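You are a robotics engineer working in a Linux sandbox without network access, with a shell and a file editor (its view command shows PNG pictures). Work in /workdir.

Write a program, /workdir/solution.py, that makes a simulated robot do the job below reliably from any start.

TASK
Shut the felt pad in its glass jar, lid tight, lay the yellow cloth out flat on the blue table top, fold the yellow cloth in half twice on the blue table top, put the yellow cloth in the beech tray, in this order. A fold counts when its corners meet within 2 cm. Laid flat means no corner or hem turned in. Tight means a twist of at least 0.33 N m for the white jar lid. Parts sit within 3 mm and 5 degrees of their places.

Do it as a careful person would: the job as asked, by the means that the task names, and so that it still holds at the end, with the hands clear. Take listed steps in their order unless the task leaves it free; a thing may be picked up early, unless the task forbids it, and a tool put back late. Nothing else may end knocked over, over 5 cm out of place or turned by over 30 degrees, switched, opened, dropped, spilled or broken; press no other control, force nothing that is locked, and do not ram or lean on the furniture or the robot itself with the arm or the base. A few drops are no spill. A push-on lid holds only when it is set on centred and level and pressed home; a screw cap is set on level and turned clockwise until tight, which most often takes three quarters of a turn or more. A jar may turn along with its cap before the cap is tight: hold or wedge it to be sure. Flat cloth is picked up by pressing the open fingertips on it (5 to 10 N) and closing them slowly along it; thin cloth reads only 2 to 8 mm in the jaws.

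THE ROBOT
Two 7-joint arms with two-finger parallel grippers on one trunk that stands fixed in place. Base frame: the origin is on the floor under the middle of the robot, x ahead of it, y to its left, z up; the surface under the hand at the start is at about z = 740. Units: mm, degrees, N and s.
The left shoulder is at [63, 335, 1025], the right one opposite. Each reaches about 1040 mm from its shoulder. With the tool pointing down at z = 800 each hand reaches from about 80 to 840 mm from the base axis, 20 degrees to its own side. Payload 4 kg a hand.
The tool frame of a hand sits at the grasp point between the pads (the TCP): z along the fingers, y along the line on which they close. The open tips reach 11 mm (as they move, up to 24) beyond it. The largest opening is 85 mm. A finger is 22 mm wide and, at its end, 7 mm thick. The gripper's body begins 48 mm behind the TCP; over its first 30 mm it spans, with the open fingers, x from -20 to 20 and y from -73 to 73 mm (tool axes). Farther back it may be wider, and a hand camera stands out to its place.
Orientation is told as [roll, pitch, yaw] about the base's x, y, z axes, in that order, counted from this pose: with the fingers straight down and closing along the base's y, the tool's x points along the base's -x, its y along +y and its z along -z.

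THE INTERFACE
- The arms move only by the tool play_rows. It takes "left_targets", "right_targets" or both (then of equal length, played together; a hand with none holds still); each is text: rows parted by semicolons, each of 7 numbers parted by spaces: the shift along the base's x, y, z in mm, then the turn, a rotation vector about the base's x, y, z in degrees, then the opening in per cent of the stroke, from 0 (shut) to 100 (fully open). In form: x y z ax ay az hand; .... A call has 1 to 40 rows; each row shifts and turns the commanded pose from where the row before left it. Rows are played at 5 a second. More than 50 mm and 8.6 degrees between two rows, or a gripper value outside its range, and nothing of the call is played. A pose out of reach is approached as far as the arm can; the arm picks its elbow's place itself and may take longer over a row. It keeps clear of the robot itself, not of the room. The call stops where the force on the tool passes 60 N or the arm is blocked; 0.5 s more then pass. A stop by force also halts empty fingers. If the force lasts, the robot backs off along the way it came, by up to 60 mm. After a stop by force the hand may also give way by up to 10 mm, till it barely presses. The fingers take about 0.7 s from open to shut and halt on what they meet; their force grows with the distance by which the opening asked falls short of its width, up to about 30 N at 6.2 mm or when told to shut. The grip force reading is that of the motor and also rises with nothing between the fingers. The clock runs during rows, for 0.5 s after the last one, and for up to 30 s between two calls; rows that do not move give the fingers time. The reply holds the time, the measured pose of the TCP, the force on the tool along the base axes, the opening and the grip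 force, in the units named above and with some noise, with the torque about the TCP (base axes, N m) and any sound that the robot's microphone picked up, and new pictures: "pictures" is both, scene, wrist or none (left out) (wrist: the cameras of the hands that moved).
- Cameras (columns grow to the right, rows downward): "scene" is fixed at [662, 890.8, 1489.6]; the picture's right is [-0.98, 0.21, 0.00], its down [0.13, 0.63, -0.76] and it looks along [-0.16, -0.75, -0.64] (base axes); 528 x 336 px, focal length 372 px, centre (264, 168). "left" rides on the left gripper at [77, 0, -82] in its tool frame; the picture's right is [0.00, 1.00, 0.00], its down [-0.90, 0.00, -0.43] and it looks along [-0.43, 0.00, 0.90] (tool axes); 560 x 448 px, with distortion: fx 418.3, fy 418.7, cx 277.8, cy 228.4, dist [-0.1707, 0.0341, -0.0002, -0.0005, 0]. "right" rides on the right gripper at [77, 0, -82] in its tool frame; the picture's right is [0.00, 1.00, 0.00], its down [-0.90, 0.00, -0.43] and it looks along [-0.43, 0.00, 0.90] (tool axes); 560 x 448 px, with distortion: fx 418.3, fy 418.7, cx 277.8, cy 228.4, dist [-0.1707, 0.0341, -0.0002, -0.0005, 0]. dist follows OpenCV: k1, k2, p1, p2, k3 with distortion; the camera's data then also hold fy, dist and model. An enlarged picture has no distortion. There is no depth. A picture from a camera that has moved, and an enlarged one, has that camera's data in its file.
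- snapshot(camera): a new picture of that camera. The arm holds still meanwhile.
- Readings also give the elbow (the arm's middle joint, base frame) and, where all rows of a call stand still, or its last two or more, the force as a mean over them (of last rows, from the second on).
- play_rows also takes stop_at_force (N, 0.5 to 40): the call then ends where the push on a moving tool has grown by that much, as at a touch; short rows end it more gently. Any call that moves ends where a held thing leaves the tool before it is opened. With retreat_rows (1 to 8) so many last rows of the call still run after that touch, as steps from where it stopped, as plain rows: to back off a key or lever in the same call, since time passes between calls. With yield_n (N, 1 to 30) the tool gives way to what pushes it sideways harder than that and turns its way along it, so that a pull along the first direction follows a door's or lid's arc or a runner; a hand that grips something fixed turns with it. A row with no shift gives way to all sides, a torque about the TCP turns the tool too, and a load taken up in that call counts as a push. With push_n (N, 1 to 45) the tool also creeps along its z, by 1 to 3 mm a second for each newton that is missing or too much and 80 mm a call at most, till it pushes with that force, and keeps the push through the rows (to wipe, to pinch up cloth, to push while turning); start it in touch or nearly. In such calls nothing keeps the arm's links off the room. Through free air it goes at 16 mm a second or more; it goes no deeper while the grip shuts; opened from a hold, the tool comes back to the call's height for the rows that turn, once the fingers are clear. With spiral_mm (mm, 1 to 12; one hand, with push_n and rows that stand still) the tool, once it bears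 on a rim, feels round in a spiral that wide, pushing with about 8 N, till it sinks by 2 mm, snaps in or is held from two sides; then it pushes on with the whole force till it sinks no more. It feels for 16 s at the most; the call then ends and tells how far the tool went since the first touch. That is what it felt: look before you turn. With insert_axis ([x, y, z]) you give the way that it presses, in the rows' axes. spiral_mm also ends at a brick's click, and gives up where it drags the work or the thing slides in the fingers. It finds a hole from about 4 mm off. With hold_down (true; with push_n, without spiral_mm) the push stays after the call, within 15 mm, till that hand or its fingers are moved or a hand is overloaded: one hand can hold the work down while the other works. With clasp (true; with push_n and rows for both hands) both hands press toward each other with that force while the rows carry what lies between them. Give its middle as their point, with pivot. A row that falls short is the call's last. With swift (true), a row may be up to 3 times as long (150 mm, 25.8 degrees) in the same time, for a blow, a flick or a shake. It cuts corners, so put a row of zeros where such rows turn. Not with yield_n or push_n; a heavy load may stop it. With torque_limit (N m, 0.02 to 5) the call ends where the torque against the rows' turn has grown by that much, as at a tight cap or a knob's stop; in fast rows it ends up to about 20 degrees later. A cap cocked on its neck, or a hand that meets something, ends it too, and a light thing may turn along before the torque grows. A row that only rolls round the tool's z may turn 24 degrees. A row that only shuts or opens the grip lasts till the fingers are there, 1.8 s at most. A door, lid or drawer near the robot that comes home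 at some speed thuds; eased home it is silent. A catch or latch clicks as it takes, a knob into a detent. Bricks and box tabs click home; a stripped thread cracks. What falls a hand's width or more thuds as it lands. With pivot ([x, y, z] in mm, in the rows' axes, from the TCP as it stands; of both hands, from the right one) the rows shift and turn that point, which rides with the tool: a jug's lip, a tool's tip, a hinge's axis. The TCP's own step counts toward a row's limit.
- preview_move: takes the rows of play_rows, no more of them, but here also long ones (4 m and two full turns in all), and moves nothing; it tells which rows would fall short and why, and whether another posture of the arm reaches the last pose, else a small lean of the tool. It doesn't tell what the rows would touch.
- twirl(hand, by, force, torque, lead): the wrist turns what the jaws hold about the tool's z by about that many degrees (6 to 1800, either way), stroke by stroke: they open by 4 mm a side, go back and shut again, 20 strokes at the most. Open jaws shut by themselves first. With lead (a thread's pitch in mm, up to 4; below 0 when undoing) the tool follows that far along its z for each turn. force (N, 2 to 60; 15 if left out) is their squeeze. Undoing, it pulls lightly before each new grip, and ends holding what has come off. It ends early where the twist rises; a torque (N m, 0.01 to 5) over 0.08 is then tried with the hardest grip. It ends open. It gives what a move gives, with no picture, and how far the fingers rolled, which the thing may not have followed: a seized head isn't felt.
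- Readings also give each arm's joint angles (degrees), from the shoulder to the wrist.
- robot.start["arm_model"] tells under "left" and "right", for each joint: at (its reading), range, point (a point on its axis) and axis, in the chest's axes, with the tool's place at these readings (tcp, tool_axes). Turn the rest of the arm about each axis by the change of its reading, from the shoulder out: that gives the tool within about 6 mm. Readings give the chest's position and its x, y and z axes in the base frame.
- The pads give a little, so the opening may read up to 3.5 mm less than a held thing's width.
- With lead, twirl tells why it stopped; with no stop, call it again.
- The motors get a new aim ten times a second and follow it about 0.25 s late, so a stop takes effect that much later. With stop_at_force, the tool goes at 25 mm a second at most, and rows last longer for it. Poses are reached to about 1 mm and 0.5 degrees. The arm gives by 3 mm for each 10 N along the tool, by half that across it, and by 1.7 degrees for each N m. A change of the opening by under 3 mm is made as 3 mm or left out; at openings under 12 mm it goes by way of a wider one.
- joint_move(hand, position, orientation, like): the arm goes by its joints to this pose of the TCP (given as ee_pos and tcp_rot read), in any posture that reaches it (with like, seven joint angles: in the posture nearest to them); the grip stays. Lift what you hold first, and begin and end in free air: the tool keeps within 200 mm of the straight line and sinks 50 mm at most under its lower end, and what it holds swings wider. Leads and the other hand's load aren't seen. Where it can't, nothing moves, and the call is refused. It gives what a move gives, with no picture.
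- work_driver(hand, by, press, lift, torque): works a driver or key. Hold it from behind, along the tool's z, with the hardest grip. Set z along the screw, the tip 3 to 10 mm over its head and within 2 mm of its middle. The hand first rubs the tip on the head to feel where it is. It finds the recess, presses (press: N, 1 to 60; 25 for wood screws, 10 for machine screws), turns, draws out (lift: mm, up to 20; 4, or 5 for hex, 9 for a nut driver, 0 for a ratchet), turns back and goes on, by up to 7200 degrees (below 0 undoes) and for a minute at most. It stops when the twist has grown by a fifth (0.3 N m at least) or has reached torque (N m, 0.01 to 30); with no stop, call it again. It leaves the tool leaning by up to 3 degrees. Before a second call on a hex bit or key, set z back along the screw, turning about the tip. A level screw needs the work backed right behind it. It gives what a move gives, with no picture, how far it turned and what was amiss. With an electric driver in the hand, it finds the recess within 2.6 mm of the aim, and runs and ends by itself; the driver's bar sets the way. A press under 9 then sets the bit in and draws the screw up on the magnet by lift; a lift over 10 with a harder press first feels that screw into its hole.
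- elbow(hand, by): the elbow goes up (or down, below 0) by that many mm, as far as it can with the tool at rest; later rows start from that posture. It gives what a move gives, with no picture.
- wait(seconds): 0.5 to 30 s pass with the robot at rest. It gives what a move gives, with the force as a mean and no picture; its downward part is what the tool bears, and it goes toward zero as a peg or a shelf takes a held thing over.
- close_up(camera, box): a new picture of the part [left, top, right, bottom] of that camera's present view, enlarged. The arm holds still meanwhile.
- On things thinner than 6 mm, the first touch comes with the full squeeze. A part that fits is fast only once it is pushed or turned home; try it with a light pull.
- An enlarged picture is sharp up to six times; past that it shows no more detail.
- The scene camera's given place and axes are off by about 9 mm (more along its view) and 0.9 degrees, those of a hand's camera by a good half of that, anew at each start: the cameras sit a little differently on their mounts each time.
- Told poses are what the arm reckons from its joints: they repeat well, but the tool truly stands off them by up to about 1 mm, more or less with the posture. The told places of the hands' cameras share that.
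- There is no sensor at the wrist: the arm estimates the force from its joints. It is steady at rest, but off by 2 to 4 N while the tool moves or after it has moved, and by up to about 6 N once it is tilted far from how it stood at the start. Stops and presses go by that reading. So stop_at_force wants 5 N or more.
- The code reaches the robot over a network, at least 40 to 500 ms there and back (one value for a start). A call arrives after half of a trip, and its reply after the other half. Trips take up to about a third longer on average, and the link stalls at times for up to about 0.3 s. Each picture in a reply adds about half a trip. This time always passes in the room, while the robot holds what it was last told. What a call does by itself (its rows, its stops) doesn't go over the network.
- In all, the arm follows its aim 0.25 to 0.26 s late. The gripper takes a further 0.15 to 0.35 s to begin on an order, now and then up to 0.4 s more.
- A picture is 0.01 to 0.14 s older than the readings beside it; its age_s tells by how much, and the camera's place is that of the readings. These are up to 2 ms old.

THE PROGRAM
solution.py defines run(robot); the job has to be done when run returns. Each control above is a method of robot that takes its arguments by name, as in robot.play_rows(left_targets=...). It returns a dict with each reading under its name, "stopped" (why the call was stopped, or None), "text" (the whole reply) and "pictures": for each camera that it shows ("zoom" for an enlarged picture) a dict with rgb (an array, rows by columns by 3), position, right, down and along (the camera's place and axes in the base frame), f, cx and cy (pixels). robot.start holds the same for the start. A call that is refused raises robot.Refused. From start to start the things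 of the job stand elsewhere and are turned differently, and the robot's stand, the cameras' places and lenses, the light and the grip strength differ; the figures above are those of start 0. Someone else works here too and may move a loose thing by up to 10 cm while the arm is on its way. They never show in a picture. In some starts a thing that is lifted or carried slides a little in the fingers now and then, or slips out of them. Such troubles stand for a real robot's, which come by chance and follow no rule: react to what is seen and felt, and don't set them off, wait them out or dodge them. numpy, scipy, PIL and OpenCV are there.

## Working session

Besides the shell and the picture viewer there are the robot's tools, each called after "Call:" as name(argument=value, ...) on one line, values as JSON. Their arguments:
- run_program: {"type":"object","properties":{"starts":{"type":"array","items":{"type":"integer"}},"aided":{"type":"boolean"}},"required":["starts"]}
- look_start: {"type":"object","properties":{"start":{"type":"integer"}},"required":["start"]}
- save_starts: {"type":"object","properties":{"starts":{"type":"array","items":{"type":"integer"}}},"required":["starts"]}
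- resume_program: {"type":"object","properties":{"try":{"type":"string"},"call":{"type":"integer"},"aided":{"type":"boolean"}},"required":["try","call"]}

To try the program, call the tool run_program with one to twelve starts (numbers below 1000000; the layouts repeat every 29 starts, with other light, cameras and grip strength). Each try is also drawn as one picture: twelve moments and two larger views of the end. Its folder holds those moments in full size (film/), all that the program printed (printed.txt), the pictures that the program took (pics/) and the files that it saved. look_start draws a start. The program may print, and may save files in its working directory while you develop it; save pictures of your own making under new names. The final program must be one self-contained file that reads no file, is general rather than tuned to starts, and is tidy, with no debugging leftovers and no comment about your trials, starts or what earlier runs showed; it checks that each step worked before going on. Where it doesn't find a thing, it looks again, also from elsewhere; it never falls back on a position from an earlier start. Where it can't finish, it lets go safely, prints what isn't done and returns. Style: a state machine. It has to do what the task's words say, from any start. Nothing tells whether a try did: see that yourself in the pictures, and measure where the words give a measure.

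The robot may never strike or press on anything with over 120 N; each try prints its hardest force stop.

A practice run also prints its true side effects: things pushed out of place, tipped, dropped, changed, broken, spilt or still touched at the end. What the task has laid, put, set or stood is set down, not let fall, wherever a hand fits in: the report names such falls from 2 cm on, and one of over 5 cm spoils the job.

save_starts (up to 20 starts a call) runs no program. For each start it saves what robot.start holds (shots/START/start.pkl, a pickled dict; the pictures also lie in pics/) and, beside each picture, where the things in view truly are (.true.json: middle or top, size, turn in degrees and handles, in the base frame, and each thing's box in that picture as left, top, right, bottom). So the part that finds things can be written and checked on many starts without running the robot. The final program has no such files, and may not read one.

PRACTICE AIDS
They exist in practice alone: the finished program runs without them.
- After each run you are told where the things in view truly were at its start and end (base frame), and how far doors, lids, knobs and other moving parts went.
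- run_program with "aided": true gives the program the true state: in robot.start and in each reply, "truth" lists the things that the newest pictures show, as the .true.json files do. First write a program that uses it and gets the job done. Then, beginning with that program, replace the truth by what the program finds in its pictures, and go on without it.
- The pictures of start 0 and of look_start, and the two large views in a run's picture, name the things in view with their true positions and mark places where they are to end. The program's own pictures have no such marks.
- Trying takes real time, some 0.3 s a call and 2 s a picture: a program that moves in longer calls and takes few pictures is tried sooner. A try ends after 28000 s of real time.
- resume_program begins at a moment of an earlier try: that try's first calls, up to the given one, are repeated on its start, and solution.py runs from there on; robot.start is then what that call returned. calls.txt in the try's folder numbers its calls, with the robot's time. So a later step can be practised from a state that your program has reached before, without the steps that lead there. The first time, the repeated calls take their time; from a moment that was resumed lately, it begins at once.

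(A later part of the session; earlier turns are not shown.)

```bash
cd /workdir; cat src/d_plan.py src/h_job.py
```

```text
# ---------------------------------------------------------------- planning a lay

HEM = 66.0  # the cloth between its edge and the inner finger
SCOOP = 35.0  # how much of the folded cloth the fingers scoop up
TRAIL = 145.0  # how far behind the hand the point lies that drawn cloth turns about
CREST = 100.0  # how high above the top the hand draws it over the tray's rim
TUG = 100.0  # how far it is drawn on first, where it lies too near to the tray to be turned
TAUT = 378.0  # the most that the hands go apart to pull an edge taut
LEANS = [(a, b) for a in range(-72, 73, 12) for b in range(-60, 61, 12) if np.hypot(a, b) < 74]


@dataclass
class Pinch(Pose):
    """Open fingertips on the cloth at a corner: the way that they gather it, how far the hand follows,
    the place where they end up holding it, and that point of the tool."""
    corner: Corner = None
    closing: np.ndarray = None
    gather: float = 0.0
    point: np.ndarray = None
    tip: np.ndarray = None

    def gathered(self, pose, gap):
        """Where the hand that stands at `pose` is to be when its fingers have closed to `gap`."""
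        tips = pose.p + pose.axes @ [self.tip[0], 0.0, tip_length(PINCH)] + at(self.closing * self.gather, 0.0)
        return Pose(tips, pose.heading, pose.lean + self.closing * self.corner.roll).carrying([self.tip[0], 0.0, tip_length(gap)])


def pinch_offers(corner, outline, sense, fussy):
    """Ways to pinch the cloth at a corner, with the camera to one side (sense 1 or -1) of the closing line.
    The hand leans only across that line, so that both fingertips touch."""
    slides = sorted(itertools.product(range(0, 61, 6), range(0, 31, 6)), key=norm)
    half = PINCH / 2
    gather = (half - 7.0) * (corner.outer > -half)
    offers = []
    for angle in corner.angle + np.array([0.0, 9.0, -9.0] if corner.exact else [0.0, 15.0, -15.0, 30.0, -30.0, 45.0, -45.0, 67.0, -67.0, 90.0]):
        c, s = ray(angle)
        closing = c * corner.inward + s * corner.along
        first = corner.point + corner.along * (corner.inset + abs(s) * half) + corner.inward * (corner.outer + abs(c) * half)
        spots = (first + a * corner.along + b * corner.inward for a, b in slides)
        spot = next((p for p in spots if corner.exact or min(outline.depth(p + k * closing * half) for k in (-1, 1)) > 2.0), None)
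        if spot is None:
            continue
        heading = bearing(closing) + 90.0 * sense
        for tilt in np.arange(-48.0, 49.0, 8.0):
            edge = -11.0 * np.sign(tilt)
            cost = 0.5 * abs(tilt) + (6.0 if corner.exact else fussy) * abs(angle - corner.angle) + 0.5 * norm(spot - first)
            pinch = Pinch(at(spot, TOP + 1.0), heading, ray(heading) * tilt + closing * corner.roll / 2, cost, corner, closing, gather,
                          spot + closing * gather, np.array([edge, 0.0, tip_length(0.0)]))
            offers.append(pinch.carrying([edge, 0.0, tip_length(PINCH)]))
    return offers


def pinches(table, corners, outline, fussy):
    """All the sets of pinches, by hand, with which one or two corners can be taken."""
    offers = [{sense: pinch_offers(corner, outline, sense, fussy) for sense in (1, -1)} for corner in corners]
    found = (table.choose({side: offer[sense] for side, offer, sense in zip(sides, offers, senses)}, PINCH)
             for sides in itertools.permutations(SIDES, len(corners))
             for senses in itertools.product((1, -1), repeat=len(corners)))
    return [holds for holds in found if holds]


def cost_of(poses):
    return sum(pose.cost for pose in poses.values())


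def unwinds(first, second):
    """Whether a wrist would have to go the long way round between two sets of poses."""
    return any(abs(spin(side, second[side]) - spin(side, pose)) > 150.0 for side, pose in first.items())


@dataclass
class Lane:
    """Where cloth is laid: the hands start above `start` and go along `way`; its trailing edge ends at `edge`."""
    start: np.ndarray
    edge: np.ndarray
    way: np.ndarray
    over_edge: bool
    cost: float


# The last marks of a lay: how far short of its end, the height, the room for the fingers to open, and their pitch.
# A held hem is set down backward, so that it can't tuck itself under; a crease is set down with the fingers off it.
PLAIN = ((20.0, 34.0, 0.0, 0.0), (0.0, 5.0, PINCH, 0.0))
HEM_OUT = ((33.0, 60.0, 0.0, 0.0), (41.0, 30.0, 0.0, 0.0), (68.0, 6.0, 1.0, 0.0), (13.0, 5.0, PINCH, 0.0))
CREASE_OUT = ((20.0, 34.0, 0.0, -48.0), (0.0, 5.0, 1.0, -48.0))


@dataclass
class Lay:
    """What is to be done with the cloth: it is `length` long, `head` of it in the fingers or ahead of them, and `width`
    wide, and is to lie within `area`; the hands may first pull it taut, `span` apart at the most.
    `fussy` is the cost of a pinch that is turned, `flip` that of landing upside down, `inland` that of a lane that
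    doesn't cross the front edge; on such a lane the cloth's end is drawn over the top for one of the `drags`."""
    area: Patch
    length: float
    width: float
    head: float = HEM
    span: float = 0.0
    fussy: float = 1.0
    flip: float = 10.0
    inland: float = 23.0
    drags: tuple = (90.0, 50.0, 20.0)
    landing: tuple = PLAIN

    @property
    def tail(self):
        return self.length - self.head

    @property
    def whole(self):
        return self.landing is HEM_OUT

    @property
    def folding(self):
        return self.landing is CREASE_OUT

    def lanes(self, table):
        area = self.area
        for angle in np.arange(0.0, 360.0, 22.5):
            way = turned(area.u, angle)
            over_edge = bool(way @ table.v > 0.99)
            for drag in (0.0,) if over_edge else self.drags:
                length = self.length + drag
                slack = area.half - (np.abs(ray(angle)) * length + np.abs(ray(angle + 90.0)) * self.width) / 2
                if slack.min() < 0.0:
                    continue
                for u, v in itertools.product(*(np.linspace(-s, s, 1 + 2 * int(np.ceil(s / 70))) for s in slack)):
                    edge = area.point(u, v) - way * (length / 2 - drag)
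                    back = table.local(edge)[1] + table.half[1] + 22.0 if over_edge else drag or 115.0
                    awkward = 70.0 * max(0.0, -way @ table.v) + 0.1 * abs((edge + way * self.length)[1])
                    cost = 0.0 if over_edge else self.inland + 0.3 * (self.drags[0] - drag) + awkward * self.whole
                    cost += 8.0 * (np.abs([u, v]) >= slack).sum()
                    yield Lane(edge - way * back, edge, way, over_edge, cost + 0.01 * np.hypot(u, v))


@dataclass
class Carry:
    """Cloth in one or both hands. The line between them is to be turned by `turn`, and made `spread` times as long."""
    table: Table
    holds: dict
    turn: float
    spread: float = 1.0

    @property
    def middle(self):
        return np.mean([hold.point for hold in self.holds.values()], axis=0)

    @property
    def span(self):
        return 2.0 * norm(next(iter(self.holds.values())).point - self.middle)

    def points(self, middle, short=0.0):
        """The places of the hands round a middle, with `short` degrees of the turn still to come."""
        return {side: middle + turned(hold.point - self.middle, self.turn - short) * self.spread
                for side, hold in self.holds.items()}

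    def poses(self, points, z, short=0.0, opening=0.0, pitch=(0.0, 0.0)):
        """Poses that hold the cloth at these points, the fingers pointing as nearly `pitch` off straight down as may be.
        With an opening, they are to let go there: the fingertips' lowest corner is at z, and either finger has that much room."""
        offers, touching = {}, opening > 0.0
        for side, hold in self.holds.items():
            heading = hold.heading + self.turn - short
            first = hold.lean @ ray(hold.heading)
            wanted = norm(pitch) * np.sign(pitch @ left_of(ray(heading)))
            offers[side] = []
            for a, b in LEANS:
                cost = 0.5 * abs(a) + 0.2 * abs(a - first) + (1.5 if touching else 0.7) * abs(b - wanted)
                pose = Pose(at(points[side], z), heading, turned(np.array([a, b], float), heading), cost)
                rise = 11.0 * abs(pose.axes[2, 0]) + hold.tip[0] * pose.axes[2, 0] + 8.0 * abs(pose.axes[2, 1])
                offers[side].append(pose.carrying(hold.tip - pose.axes[2] * rise * touching))
        return self.table.choose(offers, 2.0 * opening)

    def route(self, marks):
        """Poses for each of the marks, or None if one is out of reach or a wrist would have to unwind on the way."""
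        found = []
        for mark in marks:
            poses = self.poses(*mark)
            if not poses or found and unwinds(found[-1], poses):
                return None
            found.append(poses)
        return found

    def lift(self, hub, lay):
        """Up from the top and round, till the cloth hangs free over the hub. Two halves are lifted free before they turn."""
        parts = np.linspace(0.0, 1.0, 3 + int(abs(self.turn) / 30.0))
        marks = [(0.0, 0.0)] + [(part, 1.0) for part in parts] if lay.folding else [(part, min(1.0, 1.6 * part)) for part in parts]
        return self.route((self.points(self.middle + (hub - self.middle) * part, self.turn * (1.0 - part)),
                           TOP + 80.0 + (lay.tail - 10.0) * risen, self.turn * (1.0 - part)) for part, risen in marks)

    def iron(self, hub, lane, lay):
        """From hanging free over the hub, a detour that draws the cloth's end over the front edge, to open tucks."""
        table, height = self.table, TOP + lay.tail + 70.0
        short = wrap(bearing(lane.way) - bearing(table.v))
        for aside, reach in itertools.product((0.0, -60.0, 60.0, 120.0, 180.0), (250.0, 200.0)):
            front = table.point(table.local(lay.area.centre)[0] + aside, -table.half[1] - 22.0)
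            over = front + table.v * reach
            marks = [(hub, height, 0.0), ((hub + front) / 2, height, 0.5), (front, height, 1.0), (front, TOP + 200.0, 1.0),
                     (over, TOP + 90.0, 1.0), (over, TOP + 220.0, 1.0), ((over + hub) / 2, height, 1.0), (hub, height, 0.5), (hub, height, 0.0)]
            route = self.route((self.points(xy, short * part), z, short * part) for xy, z, part in marks)
            if route:
                return route
        return []

    def run(self, lane, lay):
        """From hanging free, down along the lane to the floor. The cloth's end brushes the floor first, or its edge."""
        if lane.over_edge:
            hang = min(200.0, lay.tail - 50.0)
            marks = [(0.0, hang), (0.85 * hang, lay.landing[0][1] + 6.0)]
        elif lay.folding:
            marks = [(0.0, lay.tail + 20.0), (norm(lane.edge - lane.start) - 30.0, lay.tail - 10.0)]
        else:
            marks = [(0.0, lay.tail + 12.0), (60.0, lay.tail - 18.0)]
        marks = [(self.points(lane.start + lane.way * gone), TOP + z) for gone, z in [(0.0, lay.tail + 70.0), *marks]]
        return self.route(marks + [(self.points(lane.edge + lane.way * (lay.tail - short)), TOP + z, 0.0, room, lane.way * pitch)
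                                   for short, z, room, pitch in lay.landing])


def strain(side, xy):
    """Roughly how many degrees the hand has to lean to get there."""
    return max(0.0, norm(xy - SHOULDER[side][:2]) - 660.0) / 5.0


@dataclass(eq=False)
class Plan:
    lay: Lay
    carry: Carry
    lane: Lane
    hub: np.ndarray
    flipped: bool
    cost: float
    lift: list = None
    run: list = None

    def __lt__(self, other):
        return self.cost < other.cost

    @property
    def wide(self):
        """The carry with the hands as far apart as they may come."""
        return replace(self.carry, spread=max(1.0, self.lay.span / max(self.carry.span, 1.0)))


def drafts(table, zone, outline, corners, lay):
    """Pairings of pinches and lanes, with a first guess of their cost.
    A held hem comes out flat only if it lands the same side up as it lay, and not flipped."""
    spots, lanes = zone.grid(30.0, -110.0).reshape(-1, 2), list(lay.lanes(table))
    for holds in pinches(table, corners, outline, lay.fussy):
        points = [hold.point for hold in holds.values()]
        body = corners[0].inward if len(points) == 1 else left_of(unit(points[1] - points[0]))
        body = body * np.copysign(1.0, body @ (outline.middle - points[0]))
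        hub = min(spots, key=lambda xy: max(norm(xy - SHOULDER[side][:2]) for side in holds) + 0.3 * norm(xy - zone.centre))
        for lane, flipped in itertools.product(lanes, (False, True)):
            turn = wrap(bearing(-lane.way) - bearing(body) + 180.0 * flipped)
            cost = cost_of(holds) + lane.cost + abs(turn) / 9.0 + lay.flip * flipped
            plan = Plan(lay, Carry(table, holds, turn), lane, hub, flipped, cost)
            strains = [strain(side, xy) for middle in (lane.start, lane.edge + lane.way * lay.tail)
                       for side, xy in plan.wide.points(middle).items()]
            if max(strains) < 75.0 and (len(points) == 1 or abs(turn) < 140.0):
                yield replace(plan, cost=plan.cost + 0.5 * sum(strains))


def repriced(plans, surcharge, patience):
    """The plans, which come cheapest first, in the order that they have with a surcharge; None rules a plan out.
    The cheapest so far is given out at the latest when `patience` of them are waiting."""
    waiting = []
    for plan in plans:
        while waiting and (waiting[0].cost <= plan.cost or len(waiting) > patience):
            yield heapq.heappop(waiting)
        more = surcharge(plan)
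        if more is not None:
            plan.cost += more
            heapq.heappush(waiting, plan)
    yield from sorted(waiting)


def plans_to_lay(table, zone, outline, corners, lay, after=lambda plan: 0.0):
    """Ways to take the cloth by the corners and lay it, the cheapest first. `after` tells what a plan costs later on."""
    lifts = {}

    def work_out(plan):
        wide, key = plan.wide, (id(plan.carry.holds), round(plan.carry.turn))
        if key not in lifts:
            lift = wide.poses(wide.points(plan.hub), TOP + lay.tail + 70.0) and plan.carry.lift(plan.hub, lay)
            lifts[key] = lift, 50.0 * bool(lift and lay.whole and not plan.lane.over_edge and not wide.iron(plan.hub, plan.lane, lay))
        plan.lift, unironed = lifts[key]
        plan.run = plan.lift and wide.run(plan.lane, lay)
        if not plan.run or unwinds(plan.lift[-1], plan.run[0]):
            return None
        if lay.folding and max(pose.lean @ plan.lane.way for pose in plan.run[-1].values()) > -20.0:
            return None
        return (1.0 if lay.folding else 0.5) * cost_of(plan.run[-1]) + unironed

    plans = repriced(sorted(drafts(table, zone, outline, corners, lay)), after, 1000)
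    return repriced(itertools.islice(plans, 400), work_out, 14)


def whole_lay(zone, corners, span):
    """The lay for cloth that is held by both ends of one edge, which is to leave it flat."""
< truncated lines 301-320 >
... length lies in ripples, mostly toward the hem that led the way along its trail."""
    ends, side = np.array([corners[:2].mean(0), corners[2:].mean(0)]), unit(corners[1] - corners[0])
    if crease is None and trail is not None:
        ends += np.outer(0.35 * np.maximum(0.0, FLAT[0] - 4.0 - sides_of(corners)[::2]), side * (side @ trail))
    along = unit(ends[1] - ends[0])
    loose = [crease is not None and way @ crease > 0.0 for way in (along, -along)]
    return [Corner(end, way, left_of(along), inset=14.0 if free else 11.0, outer=-PINCH / 2, exact=True,
                   layers=1 if crease is None else 2, loose=free) for end, way, free in zip(ends, (along, -along), loose)]


def plans_to_fold(table, zone, tray, outline, crease, trail):
    """Ways to halve the cloth's long side, the cheapest first, with a look ahead to the next step: the pinch for
    the second fold, or if there is a crease already, the way into the tray."""
    corners, costs = outline.corners(), {}
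    length, width = sides_of(corners).reshape(2, 2).mean(0) * [0.5, 1.0]

    def next_step(plan):
        lane = plan.lane
        key = tuple(np.round(np.concatenate([lane.edge / 30.0, lane.way * 10.0])))
        if key not in costs and crease is None:
            strip = Patch(lane.edge + lane.way * length / 2, left_of(lane.way), np.array([width, length]) / 2).corners
            costs[key] = min(map(cost_of, pinches(table, middle_line(strip, lane.way), Outline(strip), 3.0)), default=None)
        elif key not in costs:
            hitch = lane.edge + lane.way * (length - SCOOP + TUG)
            found = tows(table, tray, hitch, lane.way, length) if zone.margin(hitch + lane.way * (SCOOP + 25.0)) > 0.0 else ()
            costs[key] = min((tow.cost for tow in found), default=500.0) + 150.0 * lane.over_edge
        return costs[key] if costs[key] is None else costs[key] + abs(plan.carry.turn) / 3.0

    lay = Lay(zone, length, width, PINCH / 2, flip=0.0, drags=(180.0, 140.0, 100.0, 60.0, 30.0), landing=CREASE_OUT)
    return plans_to_lay(table, zone, outline, middle_line(corners, crease, trail), lay, next_step)


def fingertip_offers(side, xy):
    """Ways to set shut fingertips on the cloth at a place."""
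    return [Pose(at(xy, TOP + 3.0 + norm(lean) / 7.0), azimuth(side, xy) + spin_by, lean, norm(lean) + abs(spin_by) / 9.0)
            .carrying([0.0, 0.0, tip_length(0.0)]) for spin_by in (0.0, 70.0, -70.0) for lean in LEANS if norm(lean) < 56.0]


def pulls(table, zone, outline, trail):
    """Ways to pull out a pleat that runs across the trail, the best first: the fingertips of one hand go on the hem and
    those of the other on the body, where it lacks most of its length. Each is given as the poses, the hand that is
    on the hem, the hand that moves, and its stroke."""
    corners = outline.corners()
    corners = np.roll(corners, -max(range(4), key=lambda k: side_corners(corners, k)[0].inward @ trail), 0)
    sides = sides_of(corners)
    lacks = np.maximum(0.0, FLAT[int(sides[0] > FLAT.mean())] - sides[[3, 1]])
    if sides[0] < FLAT[1] - 30.0 or not 11.0 < lacks.max() < 130.0:
        return
    wanted = 0.5 + 0.36 * (lacks[1] - lacks[0]) / (lacks.sum() + 5.0)
    for part in sorted(np.linspace(0.14, 0.86, 7), key=lambda part: abs(part - wanted)):
        line = np.linspace(*(corners[[0, 3]] + part * (corners[[1, 2]] - corners[[0, 3]])), 120)
        line = np.array([xy for xy in line if outline.depth(xy) > 13.0])
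        if len(line) < 60:
            continue
        stroke = unit(line[-1] - line[0]) * (np.interp(part, [0.0, 1.0], lacks) + 28.0)
        for sense in sorted((1, -1), key=lambda sense: norm(outline.middle + sense * stroke / 2 - zone.centre)):
            spots = line[-1], line[5 if sense < 0 else len(line) // 4]
            found = [(table.choose({side: fingertip_offers(side, xy) for side, xy in zip(hands, spots)}), hands)
                     for hands in itertools.permutations(SIDES)]
            if zone.margin(spots[sense < 0] + sense * stroke) > -12.0:
                for poses, hands in sorted((item for item in found if item[0]), key=lambda item: cost_of(item[0]))[:1]:
                    yield poses, hands[0], hands[sense < 0], at(sense * stroke, 0.0)


@dataclass
class Tow:
    """The places of a hand that draws the folded cloth along, its heights, and by how much the cloth has turned at each."""
    places: np.ndarray
    heights: np.ndarray
    turns: np.ndarray
    cost: float = 0.0


def tugs(hitch, crease, _):
    """A short pull straight on."""
    yield Tow(hitch + np.outer([0.5 * TUG, TUG - 10.0, TUG], crease), TOP + np.array([24.0, 24.0, 7.0]), np.zeros(3))


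def tow_to(goal, way, hitch, crease, lead, ahead):
    """The places of a hand that draws the cloth, never pushing it, to arrive along `way`, and the cloth's heading at each.
    It goes `lead` steps straight on, and then aims at the line of arrival, so many mm `ahead`."""
    places, headings = [hitch], [bearing(crease)]
    while (goal - places[-1]) @ way > 1.0 and len(places) < 24:
        aim = goal - way * max(0.0, (goal - places[-1]) @ way - ahead)
        off = np.clip(wrap(bearing(aim - places[-1]) - headings[-1]), -85.0, 85.0) * (len(places) > lead)
        step = ray(headings[-1] + off) * min(40.0, norm(goal - places[-1]))
        places.append(places[-1] + step)
        headings.append(headings[-1] + wrap(bearing(step + ray(headings[-1]) * TRAIL) - headings[-1]))
    return np.array(places[1:]), np.array(headings[1:])


def tows(top, tray, hitch, crease, length):
    """The ways into the tray, for cloth that is held at `hitch` and trails `length` back from its crease."""
    for way in (tray.u, tray.v, -tray.u, -tray.v):
        rim, goal = tray.centre - way * TRAY_HALF.mean(), tray.centre + way * (length / 2 - SCOOP + 5.0)
        if (rim - hitch) @ way < 20.0 or way @ top.u < 0.6:
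            continue
        for lead, ahead in itertools.product(range(5), (50.0, 100.0, 200.0)):
            places, headings = tow_to(goal, way, hitch, crease, lead, ahead)
            over = int(np.argmax((places - rim) @ way > 0.0))
            skew, aside = abs(wrap(headings[over] - bearing(way))), abs((places[over] - rim) @ left_of(way))
            turns = headings - bearing(crease)
            if norm(places[-1] - goal) < 1.0 and skew < 35.0 and aside < 25.0 and top.margin(places) > 40.0:
                rising = np.interp([tray.margin(xy) for xy in places], [-120.0, -45.0], [24.0, CREST])
                heights = TOP + np.minimum(rising, np.interp(np.linalg.norm(places - goal, axis=1), [0.0, 150.0], [40.0, CREST]))
                heights[-1] = TRAY_FLOOR + 7.0
                yield Tow(places, heights, turns, 0.4 * np.abs(np.diff(turns, prepend=0.0)).sum() + skew + aside + 0.5 * len(places))


def routes_to_tow(table, outline, crease, tows_from):
    """Pinches at the middle of the last crease, with routes along the tows and the way that the cloth then points; the
    cheapest first. The cloth never hangs free, for then its inner layer would slide out."""
    corners, found = outline.corners(), []
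    k = min(range(4), key=lambda k: side_corners(corners, k)[0].inward @ crease)
    ends, length = side_corners(corners, k), sides_of(corners)[[k - 1, k - 3]].mean()
    middle = replace(ends[0], point=(ends[0].point + ends[1].point) / 2, inset=0.0, outer=SCOOP - PINCH, exact=True, layers=4, roll=12.0)
    for holds in pinches(table, [middle], outline, 1.0):
        (side, hold), = holds.items()
        for tow in sorted(tows_from(hold.point, -hold.closing, length), key=lambda tow: tow.cost)[:4]:
            carry = Carry(table, holds, tow.turns[-1])
            marks = [({side: xy}, z, carry.turn - turn) for xy, z, turn in zip(tow.places, tow.heights, tow.turns)]
            route = carry.route([({side: hold.point}, max(TOP + 20.0, tow.heights[0] - 30.0), carry.turn), *marks[:-1], (*marks[-1], 34.0)])
            if route:
                found.append((hold.cost + tow.cost + np.mean([cost_of(poses) for poses in route]), holds, route, turned(-hold.closing, carry.turn)))
    return [item[1:] for item in sorted(found, key=lambda item: item[0])]


# ---------------------------------------------------------------- the job

PATIENCE = 6000.0  # after so many seconds a fold that is not quite right is no longer done over
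OVERTIME = 700.0  # and so much later the work ends


class Job:
    """The state machine. Each state does one step, checks it, and names the next state."""

    TRIES = {"begin": 3, "search": 8, "calibrate": 4, "stand_jar": 8, "free_things": 4, "pad": 8, "lid": 8, "tighten": 5,
             "park": 4, "flatten": 250, "second_fold": 60, "stow": 60, "check": 30, "unfold": 60}

    def __init__(self, robot):
        self.cell = Cell(robot)
        self.cloth = ClothWork(self.cell)
        self.state = "begin"
        self.jar = None
        self.calibrated = []
        self.tugged = False
        self.unfoldings = self.slides = 0
        self.tries = dict.fromkeys(self.TRIES, 0)
        self.to_do = ["the pad is not in the jar", "the lid is not tight", "the cloth has not lain flat",
                      "the cloth is not folded twice", "the cloth is not in the tray"]

    def run(self):
        while self.state and self.tries[self.state] < self.TRIES[self.state] and self.cell.arms.clock < PATIENCE + OVERTIME:
            self.tries[self.state] += 1
            try:
                self.state = getattr(self, self.state)()
            except Trouble as trouble:
                print(f"{self.state}: {trouble}")
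                self.make_safe()
                self.state = self.after_trouble(self.state)
        self.make_safe()
        print("Not done: " + "; ".join(self.to_do) if self.to_do else "The job is done.")

    def make_safe(self):
        try:
            self.cell.let_go()
        except Trouble as trouble:
            print(f"letting go: {trouble}")

    def after_trouble(self, state):
        if state in ("calibrate", "stand_jar", "free_things", "pad", "lid", "tighten", "park"):
            return "search"
        if self.unfoldings > 5 or not self.cloth.folded and state in ("second_fold", "stow", "check", "unfold"):
            self.cloth.folded, self.unfoldings = None, 0
            return "flatten"
        return state

    def done(self, text):
        if text in self.to_do:
            self.to_do.remove(text)

    def slide(self, outline):
        """Moves cloth that can't be folded where it lies; every third time it is rather laid out anew."""
        self.slides += 1
        shift = self.cloth.handy_shift(outline) if self.slides % 3 else None
        return shift is not None and self.cloth.slide(outline, shift)

    def worth_redoing(self, outline, limit):
        """Whether the fold seems to miss by more than the limit, while there is time to do it over."""
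        return self.cloth.folded.miss(outline) > limit and self.cell.arms.clock < PATIENCE

    def begin(self):
        self.cell.find_top()
        for side in sorted(SIDES, key=lambda side: -abs(self.cell.top.rest(side).heading)):
            self.cell.arms.swing(side, self.cell.top.rest(side))
        self.cell.find_top()
        return "search"

    def search(self):
        cell = self.cell
        shut = SHUT_JAR in cell.places
        if not cell.search((SHUT_JAR,) if shut else (JAR, PAD, LID)):
            if not cell.tray or not cell.outline or not cell.places:
                raise Trouble("not all the things show")
            return "free_things"
        self.jar = self.jar or JarWork(cell)
        if shut:
            return "tighten" if "the lid is not tight" in self.to_do else "park"
        return "calibrate" if not self.calibrated else "stand_jar"

    def calibrate(self):
        side = OTHER[self.jar.hand] if self.calibrated else self.jar.hand
        self.cell.calibrate(side, known=bool(self.calibrated))
        self.calibrated.append(side)
        return "pad" if len(self.calibrated) == 2 else "stand_jar"

    def stand_jar(self):
        if not self.jar.stand_jar(JAR):
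            return "free_things"
        return "pad" if len(self.calibrated) == 2 else "calibrate"

    def free_things(self):
        outline = self.cloth.look()
        self.cloth.shove(outline)
        return "search"

    def pad(self):
        if not self.jar.pad_is_in():
            if not self.jar.fetch(PAD):
                return "free_things"
            self.jar.put_pad_in()
            return "pad"
        self.done("the pad is not in the jar")
        del self.cell.places[PAD]
        return "lid"

    def lid(self):
        if not self.jar.fetch(LID):
            return "free_things"
        self.jar.screw_lid_on()
        return "tighten"

    def tighten(self):
        if not self.jar.stand_jar(SHUT_JAR):
            return "free_things"
        if not self.jar.tighten(0.6 if self.tries["tighten"] < 3 else 0.48):
            return "tighten"
        self.done("the lid is not tight")
        return "park"

    def park(self):
        return "flatten" if self.jar.park() else "free_things"

    def flatten(self):
        outline = self.cloth.look()
        if not is_flat(outline) and self.cloth.touch_up(outline):
            return "flatten"
        if is_flat(outline, rippled=True):
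            if self.cell.top.margin(outline.points) > 0.0:
                self.done("the cloth has not lain flat")
                if self.cloth.fold(outline):
                    return "second_fold"
            if self.slide(outline):
                return "flatten"
        self.cloth.spread_out(outline)
        return "flatten"

    def second_fold(self):
        outline = self.cloth.look(TOP + 3.0)
        if self.worth_redoing(outline, 15.0):
            return "unfold"
        if not self.cloth.fold(outline):
            return "second_fold" if self.slide(outline) else "unfold"
        self.tugged = False
        return "stow"

    def stow(self):
        self.cell.look_at_tray()
        outline = self.cloth.look(TOP + 5.0)
        if self.worth_redoing(outline, 21.0):
            return "unfold"
        if self.cloth.tow(outline, partial(tows, self.cell.top, self.cell.tray)):
            return "check"
        if self.tugged or not self.cloth.tow(outline, tugs):
            return "unfold"
        self.tugged = True
        return "stow"

    def unfold(self):
        self.unfoldings += 1
        self.cloth.unfold(self.cloth.look(TOP + 4.0) if self.unfoldings > 1 else self.cell.outline)
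        self.unfoldings = 0
        return "flatten"

    def check(self):
        outline = self.cloth.look(TRAY_FLOOR + 5.0)
        if self.cell.tray.margin(outline.points) < 6.0 or self.worth_redoing(outline, 18.0):
            return "unfold"
        if self.cloth.folded.miss(outline) <= 18.0:
            self.done("the cloth is not folded twice")
        self.done("the cloth is not in the tray")
        return None


def run(robot):
    Job(robot).run()
```

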